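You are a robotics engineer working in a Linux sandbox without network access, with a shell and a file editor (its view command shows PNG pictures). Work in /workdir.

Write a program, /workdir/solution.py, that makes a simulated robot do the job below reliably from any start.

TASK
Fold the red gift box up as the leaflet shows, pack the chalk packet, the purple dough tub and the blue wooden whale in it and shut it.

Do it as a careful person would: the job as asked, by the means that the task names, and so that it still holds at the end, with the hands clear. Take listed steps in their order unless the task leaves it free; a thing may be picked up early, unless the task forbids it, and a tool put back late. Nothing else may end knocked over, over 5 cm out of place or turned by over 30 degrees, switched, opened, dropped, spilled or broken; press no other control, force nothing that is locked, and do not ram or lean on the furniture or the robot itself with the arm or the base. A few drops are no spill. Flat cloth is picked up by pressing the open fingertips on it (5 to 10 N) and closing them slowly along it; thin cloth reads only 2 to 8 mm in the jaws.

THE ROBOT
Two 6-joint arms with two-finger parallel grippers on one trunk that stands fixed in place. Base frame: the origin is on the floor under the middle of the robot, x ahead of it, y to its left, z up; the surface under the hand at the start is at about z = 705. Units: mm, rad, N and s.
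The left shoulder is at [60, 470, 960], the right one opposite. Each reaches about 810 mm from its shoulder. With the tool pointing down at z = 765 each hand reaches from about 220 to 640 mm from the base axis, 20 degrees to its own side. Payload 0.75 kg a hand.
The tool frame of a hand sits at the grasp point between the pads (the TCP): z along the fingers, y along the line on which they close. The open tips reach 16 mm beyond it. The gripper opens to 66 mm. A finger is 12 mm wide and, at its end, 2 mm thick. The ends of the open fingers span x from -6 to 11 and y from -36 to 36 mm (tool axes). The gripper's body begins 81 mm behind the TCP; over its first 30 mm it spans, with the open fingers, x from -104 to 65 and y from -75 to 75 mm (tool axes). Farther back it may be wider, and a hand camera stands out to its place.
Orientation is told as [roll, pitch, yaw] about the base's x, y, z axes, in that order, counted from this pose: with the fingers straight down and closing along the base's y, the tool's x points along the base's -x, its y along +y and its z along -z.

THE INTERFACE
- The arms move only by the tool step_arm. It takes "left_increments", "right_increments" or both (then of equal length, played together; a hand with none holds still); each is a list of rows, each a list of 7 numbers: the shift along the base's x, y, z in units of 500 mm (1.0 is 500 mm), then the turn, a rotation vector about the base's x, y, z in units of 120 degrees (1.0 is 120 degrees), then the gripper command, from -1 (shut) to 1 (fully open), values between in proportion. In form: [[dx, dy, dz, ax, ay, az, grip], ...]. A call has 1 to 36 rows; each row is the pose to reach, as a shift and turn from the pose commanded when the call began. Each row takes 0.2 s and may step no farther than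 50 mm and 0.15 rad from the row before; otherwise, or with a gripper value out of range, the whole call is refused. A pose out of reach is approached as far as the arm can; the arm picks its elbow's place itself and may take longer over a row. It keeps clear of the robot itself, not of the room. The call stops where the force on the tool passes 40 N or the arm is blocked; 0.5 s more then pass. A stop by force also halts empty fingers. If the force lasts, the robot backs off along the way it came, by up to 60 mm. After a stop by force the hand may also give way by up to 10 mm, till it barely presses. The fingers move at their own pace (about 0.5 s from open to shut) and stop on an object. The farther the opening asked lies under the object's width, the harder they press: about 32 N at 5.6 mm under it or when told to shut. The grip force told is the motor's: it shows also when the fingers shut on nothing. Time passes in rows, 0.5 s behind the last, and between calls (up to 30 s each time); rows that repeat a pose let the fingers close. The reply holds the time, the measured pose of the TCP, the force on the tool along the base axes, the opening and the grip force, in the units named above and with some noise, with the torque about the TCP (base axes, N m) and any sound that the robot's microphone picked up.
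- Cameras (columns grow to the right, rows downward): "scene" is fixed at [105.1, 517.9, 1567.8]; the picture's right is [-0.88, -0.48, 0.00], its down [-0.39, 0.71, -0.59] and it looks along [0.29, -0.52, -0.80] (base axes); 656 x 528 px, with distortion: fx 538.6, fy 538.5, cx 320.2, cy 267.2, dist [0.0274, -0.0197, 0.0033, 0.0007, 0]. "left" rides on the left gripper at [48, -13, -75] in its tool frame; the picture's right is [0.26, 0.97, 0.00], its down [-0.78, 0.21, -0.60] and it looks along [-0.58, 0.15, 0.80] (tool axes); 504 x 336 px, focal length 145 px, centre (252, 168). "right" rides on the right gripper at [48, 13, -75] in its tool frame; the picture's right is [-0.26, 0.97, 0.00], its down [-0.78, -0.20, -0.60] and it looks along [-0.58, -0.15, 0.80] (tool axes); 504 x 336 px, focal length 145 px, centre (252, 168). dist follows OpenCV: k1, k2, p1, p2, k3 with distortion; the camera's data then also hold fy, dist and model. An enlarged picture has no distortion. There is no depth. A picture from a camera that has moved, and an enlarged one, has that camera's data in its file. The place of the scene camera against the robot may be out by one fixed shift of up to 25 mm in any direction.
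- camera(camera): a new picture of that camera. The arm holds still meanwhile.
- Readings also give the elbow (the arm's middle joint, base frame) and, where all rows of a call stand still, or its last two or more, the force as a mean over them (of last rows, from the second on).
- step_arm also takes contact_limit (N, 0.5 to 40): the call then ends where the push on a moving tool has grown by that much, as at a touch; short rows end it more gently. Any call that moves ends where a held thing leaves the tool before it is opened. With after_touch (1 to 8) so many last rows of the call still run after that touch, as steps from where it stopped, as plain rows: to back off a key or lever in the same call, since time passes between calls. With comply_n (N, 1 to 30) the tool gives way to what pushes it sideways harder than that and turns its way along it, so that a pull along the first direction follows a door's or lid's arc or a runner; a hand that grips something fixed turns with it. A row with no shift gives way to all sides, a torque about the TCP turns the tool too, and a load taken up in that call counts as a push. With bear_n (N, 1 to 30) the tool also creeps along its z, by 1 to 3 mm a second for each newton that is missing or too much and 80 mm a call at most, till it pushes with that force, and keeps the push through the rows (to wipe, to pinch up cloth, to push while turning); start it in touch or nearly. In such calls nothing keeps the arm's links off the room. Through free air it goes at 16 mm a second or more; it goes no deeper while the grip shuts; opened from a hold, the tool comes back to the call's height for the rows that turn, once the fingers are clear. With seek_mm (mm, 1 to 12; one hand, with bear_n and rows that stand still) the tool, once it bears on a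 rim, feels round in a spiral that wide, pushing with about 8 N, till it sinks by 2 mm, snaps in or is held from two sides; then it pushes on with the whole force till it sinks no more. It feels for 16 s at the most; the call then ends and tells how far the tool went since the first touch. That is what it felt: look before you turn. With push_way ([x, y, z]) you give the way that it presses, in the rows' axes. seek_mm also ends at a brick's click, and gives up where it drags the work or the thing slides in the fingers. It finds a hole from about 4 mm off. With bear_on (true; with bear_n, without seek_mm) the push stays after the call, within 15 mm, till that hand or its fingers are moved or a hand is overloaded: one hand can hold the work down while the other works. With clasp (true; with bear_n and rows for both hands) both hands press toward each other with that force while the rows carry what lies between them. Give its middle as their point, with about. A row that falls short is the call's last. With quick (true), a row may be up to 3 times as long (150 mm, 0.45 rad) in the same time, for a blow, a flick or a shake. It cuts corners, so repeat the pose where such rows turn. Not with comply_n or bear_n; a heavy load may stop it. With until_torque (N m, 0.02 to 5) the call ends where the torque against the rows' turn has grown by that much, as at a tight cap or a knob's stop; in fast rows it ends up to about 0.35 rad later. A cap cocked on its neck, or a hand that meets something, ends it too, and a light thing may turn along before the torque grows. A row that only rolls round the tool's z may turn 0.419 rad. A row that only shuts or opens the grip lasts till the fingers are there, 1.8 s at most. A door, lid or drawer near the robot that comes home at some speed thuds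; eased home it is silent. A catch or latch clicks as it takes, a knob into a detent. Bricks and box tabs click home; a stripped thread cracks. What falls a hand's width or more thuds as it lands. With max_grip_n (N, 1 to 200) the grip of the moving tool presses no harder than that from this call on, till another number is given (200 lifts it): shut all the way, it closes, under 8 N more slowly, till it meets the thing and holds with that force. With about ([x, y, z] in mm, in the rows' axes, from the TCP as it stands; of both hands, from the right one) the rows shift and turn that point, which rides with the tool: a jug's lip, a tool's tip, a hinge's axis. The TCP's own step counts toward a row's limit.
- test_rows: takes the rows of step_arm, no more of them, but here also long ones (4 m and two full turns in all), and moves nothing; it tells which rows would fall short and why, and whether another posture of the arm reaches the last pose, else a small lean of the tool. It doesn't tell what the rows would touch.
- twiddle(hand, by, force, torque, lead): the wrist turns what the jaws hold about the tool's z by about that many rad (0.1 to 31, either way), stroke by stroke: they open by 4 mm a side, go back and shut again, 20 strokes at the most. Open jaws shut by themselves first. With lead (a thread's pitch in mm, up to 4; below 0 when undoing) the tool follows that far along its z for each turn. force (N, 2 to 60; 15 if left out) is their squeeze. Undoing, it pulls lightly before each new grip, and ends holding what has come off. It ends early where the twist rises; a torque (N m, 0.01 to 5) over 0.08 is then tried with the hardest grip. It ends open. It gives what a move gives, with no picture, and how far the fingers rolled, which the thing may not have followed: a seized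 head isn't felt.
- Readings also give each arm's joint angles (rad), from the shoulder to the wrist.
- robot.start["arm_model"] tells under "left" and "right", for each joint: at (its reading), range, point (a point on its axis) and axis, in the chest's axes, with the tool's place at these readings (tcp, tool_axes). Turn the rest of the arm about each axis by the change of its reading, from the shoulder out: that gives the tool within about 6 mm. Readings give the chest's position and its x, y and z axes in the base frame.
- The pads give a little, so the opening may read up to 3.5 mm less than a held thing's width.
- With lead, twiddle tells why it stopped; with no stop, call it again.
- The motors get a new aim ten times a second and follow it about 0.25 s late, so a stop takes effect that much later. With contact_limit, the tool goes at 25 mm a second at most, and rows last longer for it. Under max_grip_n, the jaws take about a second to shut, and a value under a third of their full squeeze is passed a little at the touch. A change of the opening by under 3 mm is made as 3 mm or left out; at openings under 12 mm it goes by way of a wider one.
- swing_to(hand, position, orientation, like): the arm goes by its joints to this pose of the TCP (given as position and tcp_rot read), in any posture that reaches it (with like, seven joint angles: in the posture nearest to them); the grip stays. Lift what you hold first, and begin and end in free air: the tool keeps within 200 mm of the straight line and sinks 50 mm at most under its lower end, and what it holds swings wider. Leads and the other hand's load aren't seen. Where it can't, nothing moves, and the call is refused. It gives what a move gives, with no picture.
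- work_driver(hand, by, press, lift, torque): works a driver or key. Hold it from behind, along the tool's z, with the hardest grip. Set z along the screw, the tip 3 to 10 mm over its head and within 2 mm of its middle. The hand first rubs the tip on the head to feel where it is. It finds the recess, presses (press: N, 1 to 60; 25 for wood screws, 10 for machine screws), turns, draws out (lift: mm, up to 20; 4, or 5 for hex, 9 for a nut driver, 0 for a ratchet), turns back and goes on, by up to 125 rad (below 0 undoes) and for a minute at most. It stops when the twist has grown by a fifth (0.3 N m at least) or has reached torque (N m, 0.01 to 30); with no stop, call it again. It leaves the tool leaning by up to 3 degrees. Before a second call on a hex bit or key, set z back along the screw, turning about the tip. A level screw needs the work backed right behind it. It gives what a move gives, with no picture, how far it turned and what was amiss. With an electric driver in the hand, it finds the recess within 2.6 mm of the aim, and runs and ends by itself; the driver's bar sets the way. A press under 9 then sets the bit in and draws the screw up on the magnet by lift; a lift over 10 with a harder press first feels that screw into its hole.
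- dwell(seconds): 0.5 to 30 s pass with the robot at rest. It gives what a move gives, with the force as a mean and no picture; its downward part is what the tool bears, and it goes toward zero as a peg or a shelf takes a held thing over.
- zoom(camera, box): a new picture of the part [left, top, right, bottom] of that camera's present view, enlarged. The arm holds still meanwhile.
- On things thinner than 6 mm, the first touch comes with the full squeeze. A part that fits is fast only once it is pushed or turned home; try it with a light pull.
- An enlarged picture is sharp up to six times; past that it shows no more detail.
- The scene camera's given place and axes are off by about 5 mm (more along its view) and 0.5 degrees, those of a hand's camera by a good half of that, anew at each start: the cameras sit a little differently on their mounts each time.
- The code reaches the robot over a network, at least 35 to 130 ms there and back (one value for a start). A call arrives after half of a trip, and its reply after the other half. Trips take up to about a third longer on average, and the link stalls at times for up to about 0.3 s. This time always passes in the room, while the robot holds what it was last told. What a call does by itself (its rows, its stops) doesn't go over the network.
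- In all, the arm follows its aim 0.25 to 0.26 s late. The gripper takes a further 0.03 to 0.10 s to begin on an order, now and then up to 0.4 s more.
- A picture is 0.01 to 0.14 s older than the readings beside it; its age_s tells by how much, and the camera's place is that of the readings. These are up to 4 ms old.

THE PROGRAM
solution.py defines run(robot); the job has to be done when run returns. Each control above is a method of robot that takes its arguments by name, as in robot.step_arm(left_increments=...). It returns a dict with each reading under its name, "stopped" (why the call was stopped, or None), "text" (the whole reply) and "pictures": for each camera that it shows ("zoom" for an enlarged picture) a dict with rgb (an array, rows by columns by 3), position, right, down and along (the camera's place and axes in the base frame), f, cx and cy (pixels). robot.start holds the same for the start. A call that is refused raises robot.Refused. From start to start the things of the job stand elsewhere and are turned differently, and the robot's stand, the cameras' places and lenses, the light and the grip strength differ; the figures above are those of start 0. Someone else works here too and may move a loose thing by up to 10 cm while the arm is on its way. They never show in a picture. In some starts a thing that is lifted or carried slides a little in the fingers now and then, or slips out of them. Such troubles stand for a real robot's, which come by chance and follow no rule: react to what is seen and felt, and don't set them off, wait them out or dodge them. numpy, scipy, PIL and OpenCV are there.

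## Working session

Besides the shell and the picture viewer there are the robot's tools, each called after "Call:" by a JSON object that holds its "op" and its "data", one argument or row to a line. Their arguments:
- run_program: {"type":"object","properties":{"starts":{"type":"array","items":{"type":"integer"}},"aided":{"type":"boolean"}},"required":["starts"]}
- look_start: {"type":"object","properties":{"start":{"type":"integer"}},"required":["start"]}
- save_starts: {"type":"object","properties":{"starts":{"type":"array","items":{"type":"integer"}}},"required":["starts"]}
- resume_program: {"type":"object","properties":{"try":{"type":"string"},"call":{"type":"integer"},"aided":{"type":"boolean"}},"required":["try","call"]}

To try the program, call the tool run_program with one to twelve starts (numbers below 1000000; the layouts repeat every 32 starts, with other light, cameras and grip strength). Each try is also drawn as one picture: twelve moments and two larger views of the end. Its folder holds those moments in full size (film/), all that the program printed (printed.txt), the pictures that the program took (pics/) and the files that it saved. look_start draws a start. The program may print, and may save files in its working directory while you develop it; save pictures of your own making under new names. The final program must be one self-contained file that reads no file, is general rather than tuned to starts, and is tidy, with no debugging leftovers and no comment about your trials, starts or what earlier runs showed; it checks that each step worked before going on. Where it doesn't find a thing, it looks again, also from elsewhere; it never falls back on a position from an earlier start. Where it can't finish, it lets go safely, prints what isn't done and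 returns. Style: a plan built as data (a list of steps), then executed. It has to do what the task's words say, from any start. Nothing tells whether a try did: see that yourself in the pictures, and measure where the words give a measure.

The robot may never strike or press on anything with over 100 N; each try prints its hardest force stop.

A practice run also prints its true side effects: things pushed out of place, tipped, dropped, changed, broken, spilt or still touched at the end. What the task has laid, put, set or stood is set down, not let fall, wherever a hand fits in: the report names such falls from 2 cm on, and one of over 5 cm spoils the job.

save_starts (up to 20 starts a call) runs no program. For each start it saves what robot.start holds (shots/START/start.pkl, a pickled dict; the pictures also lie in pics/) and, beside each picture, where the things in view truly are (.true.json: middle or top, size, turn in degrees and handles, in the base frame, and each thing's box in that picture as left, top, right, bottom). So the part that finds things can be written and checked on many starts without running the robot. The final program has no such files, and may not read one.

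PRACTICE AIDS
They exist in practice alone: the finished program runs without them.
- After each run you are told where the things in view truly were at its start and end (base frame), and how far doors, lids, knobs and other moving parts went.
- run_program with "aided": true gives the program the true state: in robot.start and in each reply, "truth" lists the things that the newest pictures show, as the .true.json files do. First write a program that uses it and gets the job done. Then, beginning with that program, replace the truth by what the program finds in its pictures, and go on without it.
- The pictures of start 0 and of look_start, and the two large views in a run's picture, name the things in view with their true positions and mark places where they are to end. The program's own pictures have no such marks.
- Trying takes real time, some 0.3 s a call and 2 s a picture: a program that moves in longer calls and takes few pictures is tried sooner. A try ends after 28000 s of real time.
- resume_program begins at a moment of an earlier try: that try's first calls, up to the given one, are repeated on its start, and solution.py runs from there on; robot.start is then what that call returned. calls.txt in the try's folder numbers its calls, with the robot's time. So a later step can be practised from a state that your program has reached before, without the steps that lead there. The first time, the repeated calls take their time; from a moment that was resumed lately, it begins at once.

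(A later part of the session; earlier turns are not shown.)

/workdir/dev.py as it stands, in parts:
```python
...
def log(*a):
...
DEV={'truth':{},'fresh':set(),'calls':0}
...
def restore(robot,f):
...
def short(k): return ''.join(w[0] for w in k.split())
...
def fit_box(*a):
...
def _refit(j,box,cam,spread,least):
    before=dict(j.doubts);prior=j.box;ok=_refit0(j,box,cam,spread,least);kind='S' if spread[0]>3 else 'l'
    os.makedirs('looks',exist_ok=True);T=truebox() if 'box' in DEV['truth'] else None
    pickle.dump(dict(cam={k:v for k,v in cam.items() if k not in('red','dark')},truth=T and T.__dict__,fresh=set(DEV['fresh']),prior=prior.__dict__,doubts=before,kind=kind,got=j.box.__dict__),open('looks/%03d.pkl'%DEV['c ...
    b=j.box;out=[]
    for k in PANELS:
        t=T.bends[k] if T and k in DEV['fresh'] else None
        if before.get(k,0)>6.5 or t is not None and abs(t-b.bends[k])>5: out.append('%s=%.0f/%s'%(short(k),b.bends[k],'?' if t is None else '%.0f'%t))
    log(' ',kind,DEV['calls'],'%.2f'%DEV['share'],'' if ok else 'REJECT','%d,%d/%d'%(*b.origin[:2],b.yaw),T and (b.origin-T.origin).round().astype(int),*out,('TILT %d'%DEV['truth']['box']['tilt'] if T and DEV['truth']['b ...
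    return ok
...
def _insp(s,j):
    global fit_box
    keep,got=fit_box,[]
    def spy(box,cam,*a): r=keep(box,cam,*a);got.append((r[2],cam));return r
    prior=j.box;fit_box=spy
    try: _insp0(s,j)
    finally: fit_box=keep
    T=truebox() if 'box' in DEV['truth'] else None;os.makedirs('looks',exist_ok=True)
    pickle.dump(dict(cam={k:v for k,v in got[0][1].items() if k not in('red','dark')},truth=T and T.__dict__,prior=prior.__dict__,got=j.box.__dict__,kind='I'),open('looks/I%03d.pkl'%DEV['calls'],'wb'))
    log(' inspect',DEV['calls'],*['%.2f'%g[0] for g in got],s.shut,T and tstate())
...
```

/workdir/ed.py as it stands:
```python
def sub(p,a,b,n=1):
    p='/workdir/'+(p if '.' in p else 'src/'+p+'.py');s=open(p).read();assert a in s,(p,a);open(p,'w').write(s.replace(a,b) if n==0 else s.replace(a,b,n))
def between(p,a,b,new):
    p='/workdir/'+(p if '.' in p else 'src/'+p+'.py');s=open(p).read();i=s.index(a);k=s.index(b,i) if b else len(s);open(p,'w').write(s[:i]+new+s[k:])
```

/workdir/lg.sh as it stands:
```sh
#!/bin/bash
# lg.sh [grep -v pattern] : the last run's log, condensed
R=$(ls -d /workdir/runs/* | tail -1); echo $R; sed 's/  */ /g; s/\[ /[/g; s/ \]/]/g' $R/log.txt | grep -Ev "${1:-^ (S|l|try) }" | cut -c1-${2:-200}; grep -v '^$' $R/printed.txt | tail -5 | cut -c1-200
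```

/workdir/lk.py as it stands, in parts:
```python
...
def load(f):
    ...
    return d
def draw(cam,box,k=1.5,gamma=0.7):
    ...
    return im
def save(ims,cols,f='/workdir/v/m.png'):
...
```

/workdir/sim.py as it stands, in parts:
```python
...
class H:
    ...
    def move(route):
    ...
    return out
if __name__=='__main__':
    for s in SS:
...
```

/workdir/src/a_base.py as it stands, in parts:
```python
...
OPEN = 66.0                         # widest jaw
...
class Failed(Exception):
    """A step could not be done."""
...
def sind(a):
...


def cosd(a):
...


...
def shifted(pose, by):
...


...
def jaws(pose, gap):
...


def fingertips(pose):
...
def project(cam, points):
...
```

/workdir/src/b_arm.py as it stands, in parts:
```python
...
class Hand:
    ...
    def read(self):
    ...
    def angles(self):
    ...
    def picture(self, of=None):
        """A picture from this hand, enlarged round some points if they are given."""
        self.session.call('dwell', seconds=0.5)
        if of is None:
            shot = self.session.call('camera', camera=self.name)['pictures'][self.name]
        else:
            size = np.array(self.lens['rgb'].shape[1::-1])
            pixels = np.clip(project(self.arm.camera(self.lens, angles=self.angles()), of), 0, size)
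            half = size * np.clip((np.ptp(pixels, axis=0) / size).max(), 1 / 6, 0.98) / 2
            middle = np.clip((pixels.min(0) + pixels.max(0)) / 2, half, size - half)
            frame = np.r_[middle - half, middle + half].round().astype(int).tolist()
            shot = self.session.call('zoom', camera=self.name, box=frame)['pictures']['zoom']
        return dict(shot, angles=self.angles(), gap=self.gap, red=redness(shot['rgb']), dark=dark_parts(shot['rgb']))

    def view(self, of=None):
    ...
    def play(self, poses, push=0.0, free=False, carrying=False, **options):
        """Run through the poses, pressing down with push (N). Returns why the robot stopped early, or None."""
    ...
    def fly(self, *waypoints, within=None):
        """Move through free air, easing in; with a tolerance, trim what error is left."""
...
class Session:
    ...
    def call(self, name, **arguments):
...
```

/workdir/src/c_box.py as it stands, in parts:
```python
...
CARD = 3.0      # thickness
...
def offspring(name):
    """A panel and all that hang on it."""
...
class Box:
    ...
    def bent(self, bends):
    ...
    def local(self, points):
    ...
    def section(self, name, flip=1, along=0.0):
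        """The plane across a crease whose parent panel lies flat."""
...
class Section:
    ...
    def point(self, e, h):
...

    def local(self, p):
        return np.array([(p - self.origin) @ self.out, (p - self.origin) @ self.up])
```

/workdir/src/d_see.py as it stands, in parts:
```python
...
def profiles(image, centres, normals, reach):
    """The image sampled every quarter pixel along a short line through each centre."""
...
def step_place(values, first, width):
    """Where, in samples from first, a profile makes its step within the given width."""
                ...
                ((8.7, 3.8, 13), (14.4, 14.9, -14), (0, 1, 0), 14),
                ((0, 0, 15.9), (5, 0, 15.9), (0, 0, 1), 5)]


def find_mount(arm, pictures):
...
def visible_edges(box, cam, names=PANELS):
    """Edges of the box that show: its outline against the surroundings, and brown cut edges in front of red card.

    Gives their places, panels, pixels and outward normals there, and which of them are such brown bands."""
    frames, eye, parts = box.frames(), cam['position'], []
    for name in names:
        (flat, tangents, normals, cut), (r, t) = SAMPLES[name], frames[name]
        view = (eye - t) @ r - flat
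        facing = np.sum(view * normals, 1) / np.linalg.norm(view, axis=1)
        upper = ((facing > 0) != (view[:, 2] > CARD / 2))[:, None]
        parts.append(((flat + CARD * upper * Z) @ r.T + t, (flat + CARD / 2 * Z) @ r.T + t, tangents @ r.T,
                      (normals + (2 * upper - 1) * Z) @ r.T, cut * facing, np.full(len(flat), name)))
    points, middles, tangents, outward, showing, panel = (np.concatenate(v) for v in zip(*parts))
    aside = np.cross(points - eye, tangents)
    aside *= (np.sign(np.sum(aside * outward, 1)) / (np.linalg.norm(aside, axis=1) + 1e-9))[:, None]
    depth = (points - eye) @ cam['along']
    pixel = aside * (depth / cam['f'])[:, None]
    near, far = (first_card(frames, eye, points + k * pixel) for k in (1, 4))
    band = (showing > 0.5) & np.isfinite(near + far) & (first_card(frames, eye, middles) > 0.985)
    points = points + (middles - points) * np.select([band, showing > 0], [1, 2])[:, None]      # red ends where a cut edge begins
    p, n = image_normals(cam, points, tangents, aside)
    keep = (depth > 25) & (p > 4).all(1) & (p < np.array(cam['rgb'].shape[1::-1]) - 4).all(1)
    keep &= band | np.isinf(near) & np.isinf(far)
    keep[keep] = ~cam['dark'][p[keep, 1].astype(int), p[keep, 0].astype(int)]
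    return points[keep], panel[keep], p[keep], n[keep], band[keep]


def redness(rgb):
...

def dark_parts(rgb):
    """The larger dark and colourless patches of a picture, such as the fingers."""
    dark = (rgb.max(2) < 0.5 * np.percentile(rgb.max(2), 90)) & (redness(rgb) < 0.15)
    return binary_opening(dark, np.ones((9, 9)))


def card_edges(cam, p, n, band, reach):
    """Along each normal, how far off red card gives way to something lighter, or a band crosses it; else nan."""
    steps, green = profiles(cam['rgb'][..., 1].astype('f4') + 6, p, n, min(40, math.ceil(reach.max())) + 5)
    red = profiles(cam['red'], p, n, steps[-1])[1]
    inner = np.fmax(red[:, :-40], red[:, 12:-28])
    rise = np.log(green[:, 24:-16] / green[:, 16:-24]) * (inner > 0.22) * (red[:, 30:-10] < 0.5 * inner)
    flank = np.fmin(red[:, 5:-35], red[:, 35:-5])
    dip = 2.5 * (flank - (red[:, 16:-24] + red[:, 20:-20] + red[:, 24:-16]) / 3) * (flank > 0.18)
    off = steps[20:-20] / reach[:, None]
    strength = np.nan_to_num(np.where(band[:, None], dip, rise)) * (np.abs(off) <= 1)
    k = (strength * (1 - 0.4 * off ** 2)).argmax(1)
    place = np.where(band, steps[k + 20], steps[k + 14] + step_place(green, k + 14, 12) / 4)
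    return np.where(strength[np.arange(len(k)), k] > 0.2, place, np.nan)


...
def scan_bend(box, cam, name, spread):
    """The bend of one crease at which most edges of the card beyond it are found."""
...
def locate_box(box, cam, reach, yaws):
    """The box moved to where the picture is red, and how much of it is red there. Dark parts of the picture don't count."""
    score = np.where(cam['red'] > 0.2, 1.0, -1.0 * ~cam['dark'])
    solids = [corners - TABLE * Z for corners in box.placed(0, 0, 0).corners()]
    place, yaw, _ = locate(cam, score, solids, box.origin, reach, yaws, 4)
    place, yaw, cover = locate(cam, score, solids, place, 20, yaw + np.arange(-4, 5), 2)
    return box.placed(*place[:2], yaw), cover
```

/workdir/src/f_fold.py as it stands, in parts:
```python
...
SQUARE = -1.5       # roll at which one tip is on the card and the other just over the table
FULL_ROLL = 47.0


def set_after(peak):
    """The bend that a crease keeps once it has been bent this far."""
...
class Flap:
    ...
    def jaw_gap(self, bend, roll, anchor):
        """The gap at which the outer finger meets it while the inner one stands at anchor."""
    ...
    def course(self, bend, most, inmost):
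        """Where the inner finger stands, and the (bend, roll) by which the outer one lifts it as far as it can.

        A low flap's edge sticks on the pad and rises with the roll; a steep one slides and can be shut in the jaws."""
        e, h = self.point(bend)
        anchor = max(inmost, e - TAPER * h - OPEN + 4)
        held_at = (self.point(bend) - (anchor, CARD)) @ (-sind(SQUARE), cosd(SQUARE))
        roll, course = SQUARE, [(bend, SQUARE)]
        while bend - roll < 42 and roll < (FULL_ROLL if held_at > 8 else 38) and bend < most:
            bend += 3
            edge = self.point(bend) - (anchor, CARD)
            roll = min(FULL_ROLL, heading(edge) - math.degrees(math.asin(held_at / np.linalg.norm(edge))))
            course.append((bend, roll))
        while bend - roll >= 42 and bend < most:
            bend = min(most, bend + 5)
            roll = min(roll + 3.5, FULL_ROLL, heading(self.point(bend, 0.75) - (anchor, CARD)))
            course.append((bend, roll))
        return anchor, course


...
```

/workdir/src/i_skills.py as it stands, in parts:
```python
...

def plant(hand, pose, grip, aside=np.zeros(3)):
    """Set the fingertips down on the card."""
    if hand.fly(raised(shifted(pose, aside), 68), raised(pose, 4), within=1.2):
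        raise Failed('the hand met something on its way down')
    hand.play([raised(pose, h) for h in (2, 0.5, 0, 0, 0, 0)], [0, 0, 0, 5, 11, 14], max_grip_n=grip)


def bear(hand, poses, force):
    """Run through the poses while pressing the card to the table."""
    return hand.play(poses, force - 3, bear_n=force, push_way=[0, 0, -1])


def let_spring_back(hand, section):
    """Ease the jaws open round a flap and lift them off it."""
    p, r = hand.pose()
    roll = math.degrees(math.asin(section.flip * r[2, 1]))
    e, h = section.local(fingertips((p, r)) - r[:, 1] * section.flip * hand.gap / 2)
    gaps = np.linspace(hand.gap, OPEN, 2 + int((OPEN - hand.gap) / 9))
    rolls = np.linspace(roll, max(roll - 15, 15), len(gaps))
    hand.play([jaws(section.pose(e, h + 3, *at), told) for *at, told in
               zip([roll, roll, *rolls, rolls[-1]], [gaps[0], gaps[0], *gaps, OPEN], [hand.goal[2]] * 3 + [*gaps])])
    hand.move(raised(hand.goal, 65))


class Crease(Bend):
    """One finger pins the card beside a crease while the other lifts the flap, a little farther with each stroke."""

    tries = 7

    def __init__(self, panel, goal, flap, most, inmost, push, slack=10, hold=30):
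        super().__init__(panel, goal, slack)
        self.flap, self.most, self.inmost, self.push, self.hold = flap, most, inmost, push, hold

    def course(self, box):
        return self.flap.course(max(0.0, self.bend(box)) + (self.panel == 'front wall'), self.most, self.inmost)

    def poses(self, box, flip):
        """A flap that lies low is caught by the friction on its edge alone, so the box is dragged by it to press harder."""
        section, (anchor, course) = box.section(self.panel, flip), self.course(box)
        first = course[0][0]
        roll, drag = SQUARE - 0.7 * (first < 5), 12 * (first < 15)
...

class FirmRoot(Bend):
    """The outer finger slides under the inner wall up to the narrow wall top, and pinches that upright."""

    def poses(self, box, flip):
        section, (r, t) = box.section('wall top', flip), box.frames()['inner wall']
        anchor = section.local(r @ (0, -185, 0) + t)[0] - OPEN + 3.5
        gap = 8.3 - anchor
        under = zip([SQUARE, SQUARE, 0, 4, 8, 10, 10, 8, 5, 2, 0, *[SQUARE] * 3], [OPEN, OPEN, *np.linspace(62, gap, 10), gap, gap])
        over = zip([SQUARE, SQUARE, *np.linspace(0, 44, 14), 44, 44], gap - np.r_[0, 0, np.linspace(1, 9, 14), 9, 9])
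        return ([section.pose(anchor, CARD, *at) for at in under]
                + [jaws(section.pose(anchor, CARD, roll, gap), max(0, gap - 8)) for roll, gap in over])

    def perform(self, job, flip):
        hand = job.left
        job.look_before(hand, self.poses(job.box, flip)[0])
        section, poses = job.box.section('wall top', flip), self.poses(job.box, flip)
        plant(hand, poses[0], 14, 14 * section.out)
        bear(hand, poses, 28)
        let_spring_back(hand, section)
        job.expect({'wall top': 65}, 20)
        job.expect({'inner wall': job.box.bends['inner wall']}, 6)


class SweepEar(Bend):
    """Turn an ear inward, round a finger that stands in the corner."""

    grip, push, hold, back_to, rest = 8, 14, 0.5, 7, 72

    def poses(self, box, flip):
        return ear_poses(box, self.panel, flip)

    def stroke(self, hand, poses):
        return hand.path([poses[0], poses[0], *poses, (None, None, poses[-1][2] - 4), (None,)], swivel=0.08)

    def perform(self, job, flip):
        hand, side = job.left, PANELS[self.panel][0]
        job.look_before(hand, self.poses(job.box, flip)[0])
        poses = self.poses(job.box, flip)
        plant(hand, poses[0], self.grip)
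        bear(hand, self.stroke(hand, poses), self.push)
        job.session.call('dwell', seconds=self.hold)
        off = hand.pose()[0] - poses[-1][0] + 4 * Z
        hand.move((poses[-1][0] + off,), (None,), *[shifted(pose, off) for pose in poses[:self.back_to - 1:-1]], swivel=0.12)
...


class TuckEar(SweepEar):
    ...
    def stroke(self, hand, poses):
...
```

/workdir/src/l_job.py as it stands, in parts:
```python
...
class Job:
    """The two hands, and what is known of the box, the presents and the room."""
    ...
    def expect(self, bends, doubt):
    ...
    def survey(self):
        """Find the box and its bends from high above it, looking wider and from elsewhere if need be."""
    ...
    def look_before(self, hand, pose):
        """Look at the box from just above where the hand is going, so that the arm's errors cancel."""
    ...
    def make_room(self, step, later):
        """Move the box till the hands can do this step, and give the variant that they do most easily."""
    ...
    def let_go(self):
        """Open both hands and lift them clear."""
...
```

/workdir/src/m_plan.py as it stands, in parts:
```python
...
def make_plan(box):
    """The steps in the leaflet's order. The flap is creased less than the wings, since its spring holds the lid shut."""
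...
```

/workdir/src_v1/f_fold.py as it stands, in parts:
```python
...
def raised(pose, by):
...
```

```bash
cd /workdir && cp -r src src_v2 && python3 - <<'E'
from ed import sub
import re
f='src/i_skills.py';s=open(f).read()
a=s.index('def plant(');b=s.index('class SweepEar')
s=s[:a]+'''def plant(hand, pose, grip, aside=np.zeros(3)):
    """Set the fingertips down on the card."""
    if hand.fly(raised(shifted(pose, aside), 68), raised(pose, 8), within=1.2):
        raise Failed('the hand met something on its way down')
    hand.play([raised(pose, h) for h in (5, 3, 1.5, 0.5, 0, 0, 0, 0)], [0, 0, 0, 0, 0, 5, 11, 14], max_grip_n=grip)


def bear(hand, poses, force):
    """Run through the poses while pressing the card to the table."""
    return hand.play(poses, force - 3, bear_n=force, push_way=[0, 0, -1])


def set_flush(hand, section, anchor, grip, push):
    """Stand one finger on the card and the other on the table. Gives the trim that the roll needs, and how far out they stand."""
    pose = section.pose(anchor, CARD, FLUSH, OPEN)
    plant(hand, pose, grip, 14 * section.out)
    bear(hand, [pose] * 3, push)
    e, _, roll = section.inner_tip(hand)
    return FLUSH - roll, e - anchor


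def let_spring_back(hand, section):
    """Ease the jaws open round a flap and lift them off it."""
    e, h, roll = section.inner_tip(hand)
    gaps = np.linspace(hand.gap, OPEN, 2 + int((OPEN - hand.gap) / 9))
    rolls = np.linspace(roll, max(roll - 15, 15), len(gaps))
    hand.play([jaws(section.pose(e, h + 3, *at), told) for *at, told in
               zip([roll, roll, *rolls, rolls[-1]], [gaps[0], gaps[0], *gaps, OPEN], [hand.goal[2]] * 3 + [*gaps])])
    hand.move(raised(hand.goal, 65))


class Crease(Bend):
    """One finger pins the card beside a crease while the other lifts the flap, a little farther with each stroke."""

    tries = 9

    def __init__(self, panel, goal, flap, most, inmost, push, slack=10, hold=30):
        super().__init__(panel, goal, slack)
        self.flap, self.most, self.inmost, self.push, self.hold = flap, most, inmost, push, hold

    def course(self, box):
        return self.flap.course(max(0.0, self.bend(box)) + (self.panel == 'front wall'), self.most, self.inmost)

    def poses(self, box, flip):
        section, (anchor, course) = box.section(self.panel, flip), self.course(box)
        gap = self.flap.jaw_gap(*course[0], anchor)
        closing = np.linspace(OPEN, gap, 3 + int(max(0, OPEN - gap) / 8))
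        poses = [jaws(section.pose(anchor, CARD, SQUARE, max(gap, told)), told) for told in closing]
        for bend, roll in course[:1] * 2 + course + course[-1:] * 2:
            gap = max(CARD, self.flap.jaw_gap(bend, roll, anchor))
            poses.append(jaws(section.pose(anchor, CARD, roll, gap), max(0, gap - 8)))
        return poses

    def lift_flat(self, hand, section, anchor, course):
        """A low flap hangs on the pad by friction alone. A light grip spares the pinning finger; the arm's pull adds to it."""
        trim, off = set_flush(hand, section, anchor, 6.5, self.push)
        gaps = np.array([self.flap.jaw_gap(*at, anchor) for at in course])
        bear(hand, [jaws(section.pose(anchor, CARD, FLUSH + trim, max(gaps[0] - off, told)), told)
                    for told in (OPEN, OPEN, 62, 59, 56, 53, 53)], self.push)
        if hand.squeeze > 2:
            rows = [(pull, FLUSH, gaps[0]) for pull in (2.5, 5)]
            rows += zip(np.linspace(6, 10, len(course)), [roll for _, roll in course], gaps)
            bear(hand, [jaws(section.pose(anchor - pull, CARD, roll + trim, gap), gap - 10)
                        for pull, roll, gap in np.add(rows + rows[-1:], (0, 0, hand.gap - gaps[0]))], self.push)

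    def perform(self, job, flip):
        hand = job.left
        job.look_before(hand, self.poses(job.box, flip)[0])
        section, (anchor, course) = job.box.section(self.panel, flip), self.course(job.box)
        first, peak = course[0][0], course[-1][0]
        if first < LOW:
            self.lift_flat(hand, section, anchor, course)
        else:
            poses = self.poses(job.box, flip)
            plant(hand, poses[0], 11 if peak > 120 else 8, 14 * section.out)
            bear(hand, poses, self.push)
        if peak > 120:
            job.session.call('dwell', seconds=self.hold)
        let_spring_back(hand, section)
        rest = max(first, set_after(peak))
        if self.panel == 'wall top':
            job.expect({'wall top': rest / 2, 'inner wall': rest / 2}, 10)
        else:
            job.expect({self.panel: rest}, 15)
            job.expect({ear: job.box.bends[ear] for ear in offspring(self.panel)[1:] if 'ear' in ear}, 8)


'''+s[s.index('class FirmRoot'):]
open(f,'w').write(s)
sub('src/f_fold.py',"FULL_ROLL = 47.0\n","FLUSH = -2.4        # roll at which both touch\nFULL_ROLL = 47.0\nLOW = 15.0          # a flap bent less than this is lifted by friction alone\n")
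sub('src/f_fold.py',"""        held_at = (self.point(bend) - (anchor, CARD)) @ (-sind(SQUARE), cosd(SQUARE))
        roll, course = SQUARE, [(bend, SQUARE)]
        while bend - roll < 42 and roll < (FULL_ROLL if held_at > 8 else 38) and bend < most:""","""        roll = FLUSH if bend < LOW else SQUARE
        held_at, course = (self.point(bend) - (anchor, CARD)) @ (-sind(roll), cosd(roll)), [(bend, roll)]
        while bend - roll < 42 and roll < FULL_ROLL and bend < most:""")
sub('src/c_box.py',"""    def local(self, p):
        return np.array([(p - self.origin) @ self.out, (p - self.origin) @ self.up])
""","""    def local(self, p):
        return np.array([(p - self.origin) @ self.out, (p - self.origin) @ self.up])

    def inner_tip(self, hand):
        \"\"\"Where the inner finger of a hand has got to: e, h and the roll.\"\"\"
        p, r = hand.pose()
        across = self.flip * r[:, 1]
        return *self.local(fingertips((p, r)) - across * hand.gap / 2), math.degrees(math.asin(across @ self.up))
""")
E
cat > x_stroke.py <<'E'
def truth_now(j,*names):
    j.session.call('camera',camera='scene')
    return ' '.join('%s=%.0f%s'%(short(k),DEV['truth'][k]['now'],'' if k in DEV['seen'] else '?') for k in names)
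DEV['seen']=set()
_note1=_note
def _note(r): _note1(r);DEV.setdefault('seen',set()).update(DEV['fresh'] if r.get('truth') else ())
_lsb=let_spring_back
def let_spring_back(hand,section):
    e,h,roll=section.inner_tip(hand);T=DEV['truth']
    log('   end roll %.0f gap %.1f/%.1f sq %.1f in %.1f'%(roll,hand.gap,hand.goal[2],hand.squeeze,e),' '.join('%s=%.0f'%(short(k),T[k]['now']) for k in DEV.get('watch',()) if k in DEV['fresh']))
    _lsb(hand,section);DEV['seen']=set()
def once(j,step,*names):
    DEV['watch']=names or (step.panel,)
    if not j.surveyed: j.survey()
    v=j.make_room(step,[]);j.surveyed=False
    try: step.perform(j,v)
    except Failed as e: log('FAILED',e);j.let_go()
    j.survey();log(short(step.panel),truth_now(j,*DEV['watch']),'est',*['%.0f'%j.box.bends[k] for k in DEV['watch']])
E
cat > r.py <<'E'
def run(robot):
    j=restore(robot,'079_start21/st/65')
    plan=make_plan(j.box)
    for i in (0,1,13,14,15): once(j,plan[i])
    once(j,plan[6],'wall top','inner wall')
E
./mk.sh x_stroke.py r.py
```

```text
(no output)
```

Call:
{"op": "resume_program", "data": {
  "try": "079_start21",
  "call": 65,
  "aided": true
}}

```text
start 21: the program ran to its end; ended at 413 s after 156 calls; force stops 0; side effects: none; picture: runs/085_start21/film.png
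truly, at the start (base frame, mm): red gift box middle [464.0, 389.0, 706.0], turned 176.0 degrees; chalk packet middle [569.0, -102.0, 720.0], turned -81.0 degrees; red gift box inside top [464.0, 388.0, 708.0], turned 176.0 degrees; purple dough tub middle [484.0, -118.0, 725.0], turned -86.0 degrees; blue wooden whale middle [400.0, -109.0, 720.0], turned -94.0 degrees; tray of presents middle [483.0, -108.0, 712.0], turned -86.0 degrees; red gift box lid middle [451.0, 191.0, 706.0], turned to 0.0 degrees (shut 90.0, open 0.0); red gift box right lid wing middle [344.0, 195.0, 706.0], turned to 0.0 degrees (shut 90.0, open 0.0); red gift box back wall middle [457.0, 287.0, 706.0], turned to -0.0 degrees (shut 90.0, open 0.0); red gift box lid flap middle [444.0, 98.0, 706.0], turned to 0.0 degrees (shut 90.0, open 0.0); red gift box right back ear middle [341.0, 296.0, 706.0], turned to 0.0 degrees (shut 90.0, open 0.0); red gift box left lid wing middle [557.0, 180.0, 706.0], turned to 0.0 degrees (shut 90.0, open 0.0); red gift box left back ear middle [574.0, 280.0, 706.0], turned to 0.0 degrees (shut 90.0, open 0.0); red gift box right side middle [348.0, 397.0, 706.0], turned to 0.0 degrees (shut 90.0, open 0.0); middle birch drawer middle [481.0, -178.0, 591.0], slid to 0.0 (shut 0.0, open 304.0); blue cylinder block middle [708.0, -93.0, 724.0], turned -73.0 degrees
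truly, at the end (base frame, mm): red gift box middle [471.0, 568.0, 707.0], turned 178.0 degrees; chalk packet middle [569.0, -102.0, 720.0], turned -81.0 degrees; red gift box inside top [471.0, 566.0, 708.0], turned 178.0 degrees; purple dough tub middle [484.0, -118.0, 725.0], turned -86.0 degrees; blue wooden whale middle [400.0, -109.0, 720.0], turned -94.0 degrees; red gift box back wall middle [466.0, 465.0, 707.0], turned to 0.2 degrees (shut 90.0, open 0.0); red gift box right back ear middle [353.0, 471.0, 719.0], turned to 0.2 degrees (shut 90.0, open 0.0); red gift box right side middle [357.0, 572.0, 719.0], turned to 28.7 degrees (shut 90.0, open 0.0); red gift box left back ear middle [580.0, 461.0, 718.0], turned to 0.3 degrees (shut 90.0, open 0.0); red gift box left side middle [585.0, 563.0, 719.0], turned to 27.4 degrees (shut 90.0, open 0.0); red gift box lid middle [462.0, 368.0, 706.0], turned to 0.1 degrees (shut 90.0, open 0.0); red gift box right lid wing middle [359.0, 370.0, 718.0], turned to 34.7 degrees (shut 90.0, open 0.0); red gift box front wall middle [475.0, 670.0, 707.0], turned to -1.1 degrees (shut 90.0, open 0.0); red gift box left lid wing middle [565.0, 361.0, 717.0], turned to 34.2 degrees (shut 90.0, open 0.0); red gift box right front ear middle [361.0, 675.0, 720.0], turned to -0.1 degrees (shut 90.0, open 0.0); red gift box left front ear middle [589.0, 665.0, 719.0], turned to -0.0 degrees (shut 90.0, open 0.0)
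truly, parts that move: red gift box lid turns from 90 (shut) to 0 (open) degrees: 0 at the start, -0.1 to 0.1 on the way, 0.1 at the end; red gift box right lid wing turns from 90 (shut) to 0 (open) degrees: 0 at the start, 0 to 72.7 on the way, 34.7 at the end; red gift box back wall turns from 90 (shut) to 0 (open) degrees: -0 at the start, -0.1 to 0.2 on the way, 0.2 at the end; red gift box lid flap turns from 90 (shut) to 0 (open) degrees: 0 at the start, 0 to 71.3 on the way, 33.8 at the end; red gift box right back ear turns from 90 (shut) to 0 (open) degrees: 0 at the start, 0 to 0.2 on the way, 0.2 at the end; red gift box left lid wing turns from 90 (shut) to 0 (open) degrees: 0 at the start, 0 to 70 on the way, 34.2 at the end; red gift box left back ear turns from 90 (shut) to 0 (open) degrees: 0 at the start, 0 to 0.3 on the way, 0.3 at the end; red gift box right side turns from 90 (shut) to 0 (open) degrees: 0 at the start, 0 to 62.6 on the way, 28.7 at the end
```

```bash
cd /workdir && ./lg.sh
```

```text
/workdir/runs/085_start21
 move [481. 391. 176.] [441. 351. 176.] 3
 end roll 48 gap 55.2/45.3 sq 4.8 in -13.6 ls=60
ls ls=28 est 26
 move [443. 358. 178.] [483. 358. 178.] 3
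 end roll 49 gap 54.6/46.2 sq 6.8 in -14.6 rs=63
 call 120 step_arm row 3 the held thing left the tool; C=M 
rs rs=29 est 26
 move [488. 356. 177.] [448. 476. 177.] 7
 end roll 48 gap 50.4/40.7 sq 4.8 in -21.6 llw=70
llw llw=34 est 31
 move [443. 461. 178.] [483. 581. 178.] 7
 end roll 49 gap 49.3/41.2 sq 4.1 in -22.1 rlw=73
rlw rlw=35 est 31
 end roll 48 gap 50.1/42.1 sq 4.1 in -17.8 lf=71
lf lf=34 est 38
 end roll 48 gap 56.6/47.7 sq 4.6 in -3.0 wt=42 iw=15
wt wt=15 iw=-1 est 6 7
```

```bash
cd /workdir && cat lk.py; grep -n REJECT runs/079_start{10,27,13}/log.txt | cut -c1-150 | head -20
```

```text
import pickle,glob,sys
exec(''.join(open(f).read() for f in sorted(glob.glob('/workdir/src/[a-x]_*.py'))))
np.set_printoptions(precision=1,suppress=True,linewidth=200)
def short(k): return ''.join(w[0] for w in k.split())
def mkbox(d): return d and Box(d['origin'],d['axes'],d['bends'])
def load(f):
    d=pickle.load(open(f,'rb'));d['cam']['red']=redness(d['cam']['rgb']);d['cam']['dark']=dark_parts(d['cam']['rgb'])
    for k in('truth','prior','got'): d[k]=mkbox(d[k])
    return d
def draw(cam,box,k=1.5,gamma=0.7):
    im=cv2.resize(((cam['rgb']/255.)**gamma*255).astype('u1'),None,fx=k,fy=k,interpolation=cv2.INTER_CUBIC)
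    _,_,p,n,band=visible_edges(box,cam);off=card_edges(cam,p,n,band,np.full(len(p),4.0))
    for q,o,b in zip(p,off,band): cv2.circle(im,tuple(int(v) for v in q*k),1,(0,255,0) if abs(o)<1.5 else (255,255,0) if np.isfinite(o) else (0,128,255),-1)
    return im
def save(ims,cols,f='/workdir/v/m.png'):
    h=max(i.shape[0] for i in ims);w=max(i.shape[1] for i in ims)
    ims=[np.pad(i,((0,h-i.shape[0]),(0,w-i.shape[1]),(0,0))) for i in ims];ims+=[ims[0]*0]*(-len(ims)%cols)
    cv2.imwrite(f,np.vstack([np.hstack(ims[i:i+cols]) for i in range(0,len(ims),cols)])[...,::-1])
runs/079_start10/log.txt:72:  S 330 0.16 REJECT 388,381/174 [78 61 -3] rs=80/85 rfe=72/43 
runs/079_start10/log.txt:95:  l 415 0.57 REJECT 353,364/-153 [10  3  0] wt=4/-0 iw=5/14 
runs/079_start10/log.txt:99:  l 421 0.54 REJECT 353,364/-153 [10  3  0] wt=4/-0 iw=5/14 
runs/079_start10/log.txt:103:  l 427 0.54 REJECT 353,364/-153 [10  3  0] wt=3/-0 iw=5/14 
runs/079_start10/log.txt:112:  l 445 0.52 REJECT 361,354/-152 [10  3  0] wt=13/0 iw=16/32 
runs/079_start10/log.txt:116:  l 451 0.54 REJECT 361,355/-152 [10  3  0] wt=8/0 iw=13/32 
runs/079_start10/log.txt:120:  l 457 0.55 REJECT 361,355/-152 [10  3  0] wt=8/0 iw=14/32 
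runs/079_start10/log.txt:124:  l 463 0.49 REJECT 360,355/-152 [10  3  0] wt=5/0 iw=12/32 
runs/079_start10/log.txt:128:  l 469 0.47 REJECT 361,355/-152 [10  3  0] wt=6/0 iw=13/32 
runs/079_start27/log.txt:76:  l 327 0.57 REJECT 401,334/175 [8 4 0] wt=11/-1 iw=15/32 
runs/079_start27/log.txt:80:  l 333 0.55 REJECT 402,334/175 [8 3 0] wt=9/-1 iw=15/32 lfe=70/75 
runs/079_start27/log.txt:112:  S 452 0.50 REJECT 396,301/178 [ 18 100   2] fw=90/46 wt=90/44 iw=90/60 rfe=90/84 ls=90/82 lfe=90/79 
runs/079_start27/log.txt:117:  S 468 0.65 REJECT 390,195/-178 [ 13 -16   4] iw=90/59 rs=90/83 rfe=90/77 ls=90/81 lfe=90/75 
runs/079_start27/log.txt:121:  S 486 0.67 REJECT 388,216/178 [  5 -33   3] iw=90/56 rs=90/82 rfe=90/76 ls=90/80 lbe=66/72 
runs/079_start27/log.txt:126:  S 504 0.66 REJECT 409,433/-176 [7 8 0] iw=90/56 rs=90/82 rfe=90/76 ls=90/82 lfe=90/76 lbe=65/72 
runs/079_start27/log.txt:127:  S 507 0.66 REJECT 409,433/-176 [7 8 0] iw=90/56 rs=90/82 rfe=90/76 ls=90/82 lbe=65/72 
runs/079_start27/log.txt:132:  S 523 0.65 REJECT 407,428/-176 [21 -1  0] iw=90/56 rs=90/82 rfe=90/76 ls=90/82 lfe=90/76 lbe=65/72 llw=24/21 
runs/079_start27/log.txt:133:  S 526 0.67 REJECT 407,428/-176 [21 -1  0] iw=90/56 rs=90/82 ls=90/82 lbe=65/72 llw=24/21 
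runs/079_start27/log.txt:135:  S 532 0.59 REJECT 389,433/-175 [2 4 1] iw=90/56 rs=90/82 rfe=90/76 ls=90/82 lfe=90/76 lbe=65/72 llw=16/21 
runs/079_start27/log.txt:138:  S 547 0.60 REJECT 393,432/-176 [17  0  1] iw=90/56 rs=90/82 rfe=90/76 ls=90/82 lfe=90/76 lbe=65/72 llw=86/87 
```

```bash
cd /workdir && python3 - <<'E'
from lk import *
ims=[]
for f in ('079_start10/looks/415','079_start27/looks/327'):
    d=load('runs/'+f+'.pkl');b,_,s=fit_box(d['prior'],d['cam'],[3,3,2,.3,.3,.7],d['doubts']);print(s,{short(k):round(v) for k,v in b.bends.items() if v},{short(k):round(v) for k,v in d['truth'].bends.items() if abs(v)>1})
    ims.append(draw(d['cam'],b,1.6))
save(ims,2)
E
```

```text
0.5714285714285714 {'wt': 5, 'iw': 6, 'rs': 82, 'rfe': 65, 'rbe': 77, 'ls': 67, 'lfe': 70, 'lbe': 75} {'iw': 14, 'rs': 81, 'rfe': 65, 'rbe': 77, 'ls': 71, 'lfe': 73, 'lbe': 74}
0.5697674418604651 {'wt': 12, 'iw': 17, 'rs': 81, 'rfe': 76, 'rbe': 77, 'ls': 68, 'lfe': 70, 'lbe': 73} {'iw': 32, 'rs': 81, 'rfe': 75, 'rbe': 77, 'ls': 70, 'lfe': 75, 'lbe': 73}
```

View /workdir/v/m.png

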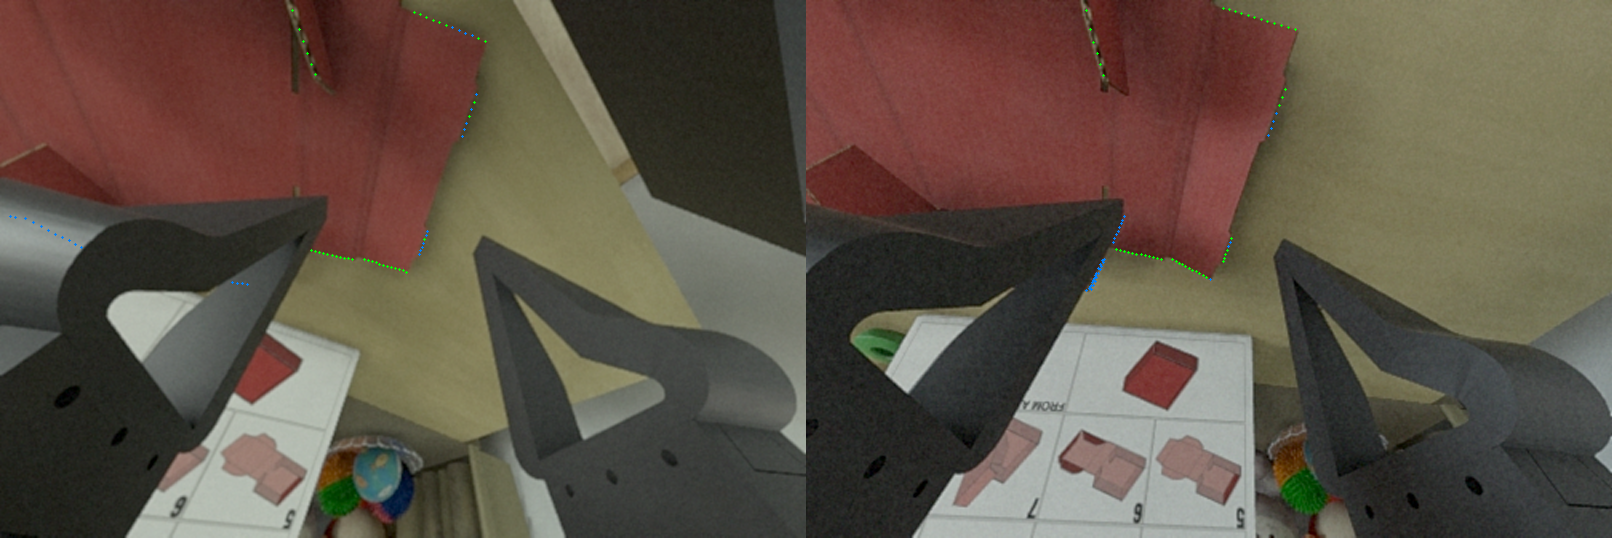

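```bash
cd /workdir && python3 - <<'E'
from lk import *
import json
ims=[]
R=np.array([[0.26,0.97,0.0],[-0.78,0.21,-0.60],[-0.58,0.15,0.80]]);R/=np.linalg.norm(R,axis=1)[:,None]
OUT=np.array([(-7,-2,18),(11,-2,18),(11,6,18),(22,45,-30),(30,70,-62),(-40,60,-70),(-40,5,-80)],float)
for f in ('079_start10/looks/415','079_start27/looks/327','079_start13/looks/'+sorted(glob.glob('runs/079_start13/looks/*'))[2][-7:-4],'079_start4/looks/'+sorted(glob.glob('runs/079_start4/looks/*'))[-2][-7:-4]):
    d=load('runs/'+f+'.pkl');c=d['cam'];print(d['kind'],c['f'],c['cx'],c['cy'],c['rgb'].shape,c['gap'])
    cam=dict(c,position=np.array([48,-13,-75.]),right=R[0],down=R[1],along=R[2])
    im=cv2.resize(((c['rgb']/255.)**.7*255).astype('u1'),None,fx=1.3,fy=1.3)
    for s in (1,-1):
        p=project(cam,(OUT+Y*33)*(1,s,1));cv2.polylines(im,[cv2.convexHull((p*1.3).astype('i4'))],True,(0,255,255),1)
    ims.append(im)
save(ims,2)
E
```

```text
l 144.6 252.0 168.0 (336, 504, 3) 66.0
l 144.6 252.0 168.0 (336, 504, 3) 66.0
S 255.7 252.0 297.1 (336, 504, 3) 66.0
l 144.6 252.0 168.0 (336, 504, 3) 65.7
```

View /workdir/v/m.png

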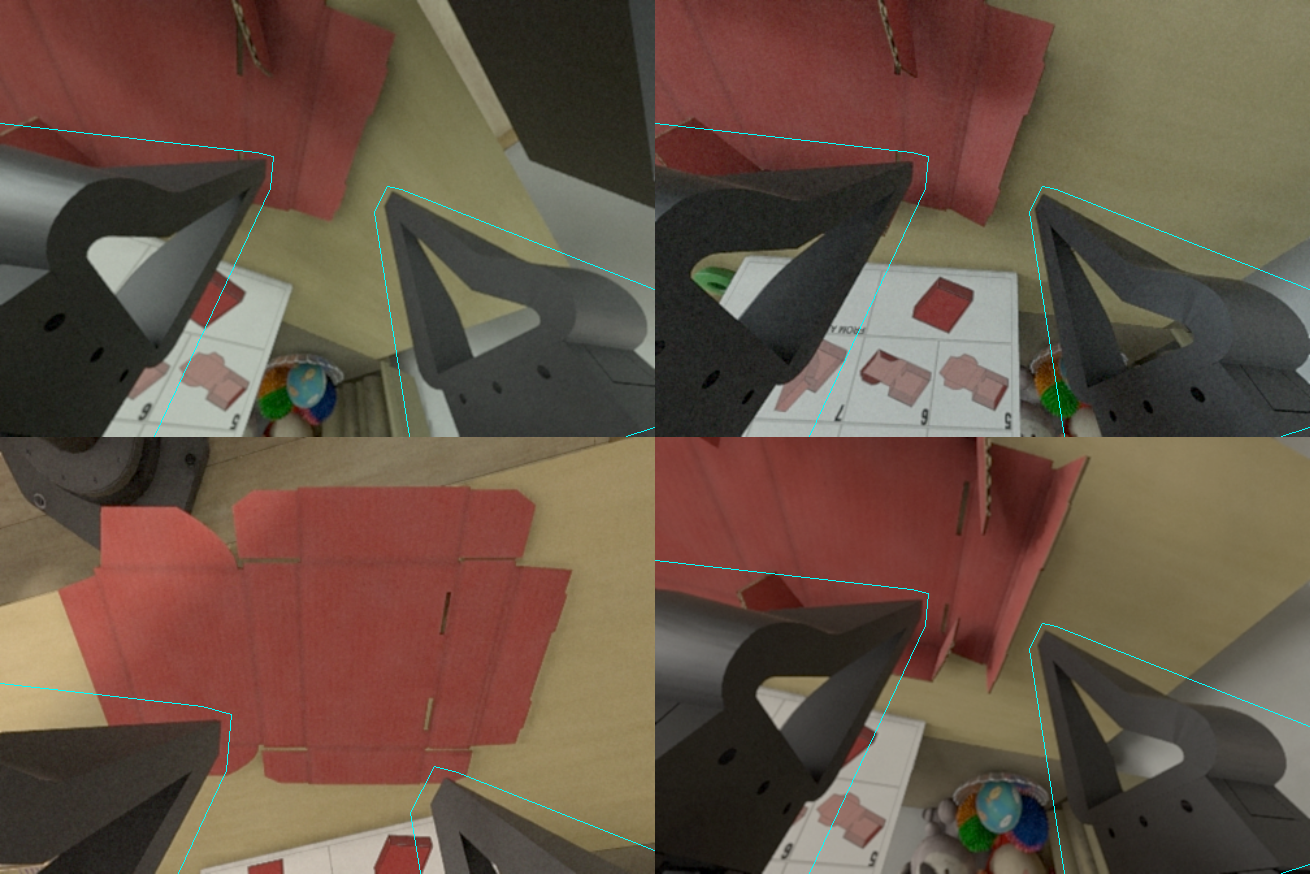

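```bash
cd /workdir && cat > ev.py <<'E'
"""offline refit of stored looks: python3 ev.py RUNGLOB"""
from lk import *
from multiprocessing import Pool
def one(f):
    d=load(f)
    if d['kind'] not in 'lS' or d['truth'] is None: return None
    j=Job.__new__(Job);j.box,j.doubts=d['prior'],dict(d['doubts']);cam=d['cam'];box=j.box
    if d['kind']=='S':
        fresh=[n for n,v in j.doubts.items() if v>10]
        box=locate_box(box,cam,40,box.yaw+np.arange(-10,11,5))[0]
        for name in fresh:
            box=fit_box(box,cam,[4,4,1,.2,.2,1.5],{o:3 for o in j.doubts if o!=name})[0];box=box.bent({name:scan_bend(box,cam,name,j.doubts[name])})
    b,_,s=fit_box(box,cam,[4,4,2,.3,.3,1.5] if d['kind']=='S' else [3,3,2,.3,.3,.7],j.doubts)
    T=d['truth'];err={k:b.bends[k]-T.bends[k] for k in j.doubts if k in d['fresh'] and k not in('wall top','inner wall')}
    if 'inner wall' in j.doubts and 'inner wall' in d['fresh']: err['T']=sum(b.bends[k]-T.bends[k] for k in('wall top','inner wall'))
    return f[5:],d['kind'],s,err,(b.origin-T.origin)
if __name__=='__main__':
    fs=sorted(sum((glob.glob('runs/%s*/looks/[0-9]*.pkl'%a) for a in sys.argv[1:]),[]))
    fs=[f for f in fs if not('079_start27' in f and int(f[-7:-4])>440)]
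    with Pool(8) as p: R=[r for r in p.map(one,fs) if r]
    for k in 'lS':
        r=[x for x in R if x[1]==k];s=np.array([x[2] for x in r]);e=np.abs([v for x in r for v in x[3].values()])
        print(k,len(r),'share pct 0,2,10,50:',(np.percentile(s,[0,2,10,50])*100).round(),'err pct 50,90,99',np.percentile(e,[50,90,99]).round(1))
        print('  low',[(x[0][:-4].replace('/looks',''),round(x[2],2)) for x in sorted(r,key=lambda x:x[2])[:5]])
        print('  bad',[(x[0][:-4].replace('/looks',''),short(n),round(v)) for x in r for n,v in x[3].items() if abs(v)>8][:16])
E
nproc; time python3 ev.py 079
```

```text
2
l 110 share pct 0,2,10,50: [47. 52. 65. 92.] err pct 50,90,99 [0.9 3.4 5.7]
  low [('079_start10/469', np.float64(0.47)), ('079_start10/463', np.float64(0.49)), ('079_start10/445', np.float64(0.52)), ('079_start10/451', np.float64(0.54)), ('079_start10/427', np.float64(0.54))]
  bad []
S 133 share pct 0,2,10,50: [16. 74. 80. 93.] err pct 50,90,99 [ 1.   3.8 14.2]
  low [('079_start10/330', np.float64(0.16)), ('079_start10/333', np.float64(0.18)), ('079_start13/202', np.float64(0.72)), ('079_start13/182', np.float64(0.75)), ('079_start13/179', np.float64(0.75))]
  bad [('079_start10/174', 'ls', -8), ('079_start10/330', 'rfe', 24), ('079_start10/333', 'rfe', 29), ('079_start27/396', 'T', 10), ('079_start27/411', 'T', 13), ('079_start4/363', 'fw', 12), ('079_start4/366', 'fw', 11), ('079_start4/395', 'fw', 14), ('079_start4/395', 'T', -8), ('079_start4/398', 'fw', 13), ('079_start4/413', 'fw', 14), ('079_start4/413', 'T', -9), ('079_start4/416', 'fw', 14), ('079_start4/431', 'fw', 14), ('079_start4/431', 'T', -9), ('079_start4/434', 'fw', 14)]
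real	0m31.718s
user	1m1.558s
sys	0m0.489s
```

```bash
cd /workdir && grep -n "dark" src/*.py | cut -c1-170; python3 - <<'E'
from ed import sub
sub('src/d_see.py','''def dark_parts(rgb):
    """The larger dark and colourless patches of a picture, such as the fingers."""
    dark = (rgb.max(2) < 0.5 * np.percentile(rgb.max(2), 90)) & (redness(rgb) < 0.15)
    return binary_opening(dark, np.ones((9, 9)))
''','''def behind_fingers(cam, pose, gap):
    """The parts of a hand's picture that its fingers hide."""
    hidden = np.zeros(cam['rgb'].shape[:2], 'u1')
    for side in (1, -1):
        pixels = project(cam, pose[0] + (FINGER_HULL + Y * gap / 2) * (1, side, 1) @ pose[1].T)
        cv2.fillConvexPoly(hidden, cv2.convexHull(pixels.astype('i4')), 1)
    return hidden > 0
''')
sub('src/d_see.py','''                ((0, 0, 15.9), (5, 0, 15.9), (0, 0, 1), 5)]
''','''                ((0, 0, 15.9), (5, 0, 15.9), (0, 0, 1), 5)]
FINGER_HULL = np.array([(-7, -2, 18), (11, -2, 18), (11, 6, 18), (18, 45, -30), (29, 70, -62), (-40, 60, -70), (-40, 5, -80)])
''')
sub('src/d_see.py',"~cam['dark'][p[keep","~cam['hidden'][p[keep")
sub('src/d_see.py',"~cam['dark'])","~cam['hidden'])")
sub('src/d_see.py',"Dark parts of the picture don't count.","What the fingers hide doesn't count.")
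sub('src/b_arm.py',"dark=dark_parts(shot['rgb']))","hidden=behind_fingers(shot, self.read(), self.gap))")
sub('src/b_arm.py',"        return dict(shot, angles=self.angles(), gap=self.gap, red=redness(shot['rgb']), hidden","        return dict(shot, angles=self.angles(), gap=self.gap, red=redness(shot['rgb']),\n                    hidden")
sub('dev.py',"if k not in('red','dark')},truth=T and T.__dict__,fresh","if k!='red'},truth=T and T.__dict__,fresh")
sub('dev.py',"if k not in('red','dark')},truth=T and T.__dict__,prior","if k!='red'},truth=T and T.__dict__,prior")
sub('lk.py',"d['cam']['dark']=dark_parts(d['cam']['rgb'])","""c=d['cam']
    if 'hidden' not in c:
        R=np.array([[0.26,0.97,0.0],[-0.78,0.21,-0.60],[-0.58,0.15,0.80]]);R/=np.linalg.norm(R,axis=1)[:,None]
        c['hidden']=behind_fingers(dict(c,position=np.array([48,-13,-75.]),right=R[0],down=R[1],along=R[2]),(np.zeros(3),np.eye(3)),c['gap'])""")
sub('src/d_see.py','''    """Along each normal, how far off red card gives way to something lighter, or a band crosses it; else nan."""
    steps, green = profiles(cam['rgb'][..., 1].astype('f4') + 6, p, n, min(40, math.ceil(reach.max())) + 5)
    red = profiles(cam['red'], p, n, steps[-1])[1]
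    inner = np.fmax(red[:, :-40], red[:, 12:-28])
    rise = np.log(green[:, 24:-16] / green[:, 16:-24]) * (inner > 0.22) * (red[:, 30:-10] < 0.5 * inner)
    flank = np.fmin(red[:, 5:-35], red[:, 35:-5])
    dip = 2.5 * (flank - (red[:, 16:-24] + red[:, 20:-20] + red[:, 24:-16]) / 3) * (flank > 0.18)
    off = steps[20:-20] / reach[:, None]
    strength = np.nan_to_num(np.where(band[:, None], dip, rise)) * (np.abs(off) <= 1)
    k = (strength * (1 - 0.4 * off ** 2)).argmax(1)
    place = np.where(band, steps[k + 20], steps[k + 14] + step_place(green, k + 14, 12) / 4)
    return np.where(strength[np.arange(len(k)), k] > 0.2, place, np.nan)
''','''    """Along each normal, how far off the red card ends, or a band crosses it; else nan.

    The step in brightness is the sharper one. Against shadow there is only the step in colour."""
    steps, green = profiles(cam['rgb'][..., 1].astype('f4') + 6, p, n, min(40, math.ceil(reach.max())) + 5)
    red = profiles(cam['red'], p, n, steps[-1])[1]
    inner = np.fmax(red[:, :-40], red[:, 12:-28])
    ends = (inner > 0.22) * (red[:, 30:-10] < 0.5 * inner)
    rise, fade = np.log(green[:, 24:-16] / green[:, 16:-24]) * ends, 1.5 * (red[:, 14:-26] - red[:, 26:-14]) * ends
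    flank = np.fmin(red[:, 5:-35], red[:, 35:-5])
    dip = 2.5 * (flank - (red[:, 16:-24] + red[:, 20:-20] + red[:, 24:-16]) / 3) * (flank > 0.18)
    off, places = steps[20:-20] / reach[:, None], np.full(len(p), np.nan)
    for cue, wanted, values in ((fade, ~band, red), (rise, ~band, green), (dip, band, None)):
        strength = np.nan_to_num(cue) * (np.abs(off) <= 1)
        k = (strength * (1 - 0.4 * off ** 2)).argmax(1)
        place = steps[k + 20] if values is None else steps[k + 14] + step_place(values, k + 14, 12) / 4
        places = np.where(wanted & (strength[np.arange(len(k)), k] > 0.2), place, places)
    return places
''')
E
sed -i 's/round(x\[2\],2))/int(100*x[2]))/' ev.py; python3 ev.py 079
```

```text
src/b_arm.py:162:        return dict(shot, angles=self.angles(), gap=self.gap, red=redness(shot['rgb']), dark=dark_parts(shot['rgb']))
src/d_see.py:111:    keep[keep] = ~cam['dark'][p[keep, 1].astype(int), p[keep, 0].astype(int)]
src/d_see.py:120:def dark_parts(rgb):
src/d_see.py:121:    """The larger dark and colourless patches of a picture, such as the fingers."""
src/d_see.py:122:    dark = (rgb.max(2) < 0.5 * np.percentile(rgb.max(2), 90)) & (redness(rgb) < 0.15)
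src/d_see.py:123:    return binary_opening(dark, np.ones((9, 9)))
src/d_see.py:231:    score = np.where(cam['red'] > 0.2, 1.0, -1.0 * ~cam['dark'])
l 110 share pct 0,2,10,50: [81. 82. 92. 98.] err pct 50,90,99 [0.8 3.3 5.7]
  low [('079_start10/303', 81), ('079_start10/111', 81), ('079_start27/206', 81), ('079_start10/248', 82), ('079_start27/370', 86)]
  bad []
S 133 share pct 0,2,10,50: [16. 48. 92. 98.] err pct 50,90,99 [ 1.   3.8 14.3]
  low [('079_start10/330', 16), ('079_start10/351', 17), ('079_start10/333', 19), ('079_start10/367', 64), ('079_start10/145', 82)]
  bad [('079_start10/330', 'rfe', 25), ('079_start10/333', 'rfe', 31), ('079_start27/396', 'T', 10), ('079_start27/411', 'T', 11), ('079_start4/363', 'fw', 13), ('079_start4/366', 'fw', 11), ('079_start4/381', 'fw', 12), ('079_start4/395', 'fw', 14), ('079_start4/395', 'T', -8), ('079_start4/398', 'fw', 13), ('079_start4/413', 'fw', 15), ('079_start4/413', 'T', -9), ('079_start4/416', 'fw', 14), ('079_start4/431', 'fw', 15), ('079_start4/431', 'T', -10), ('079_start4/434', 'fw', 14)]
```

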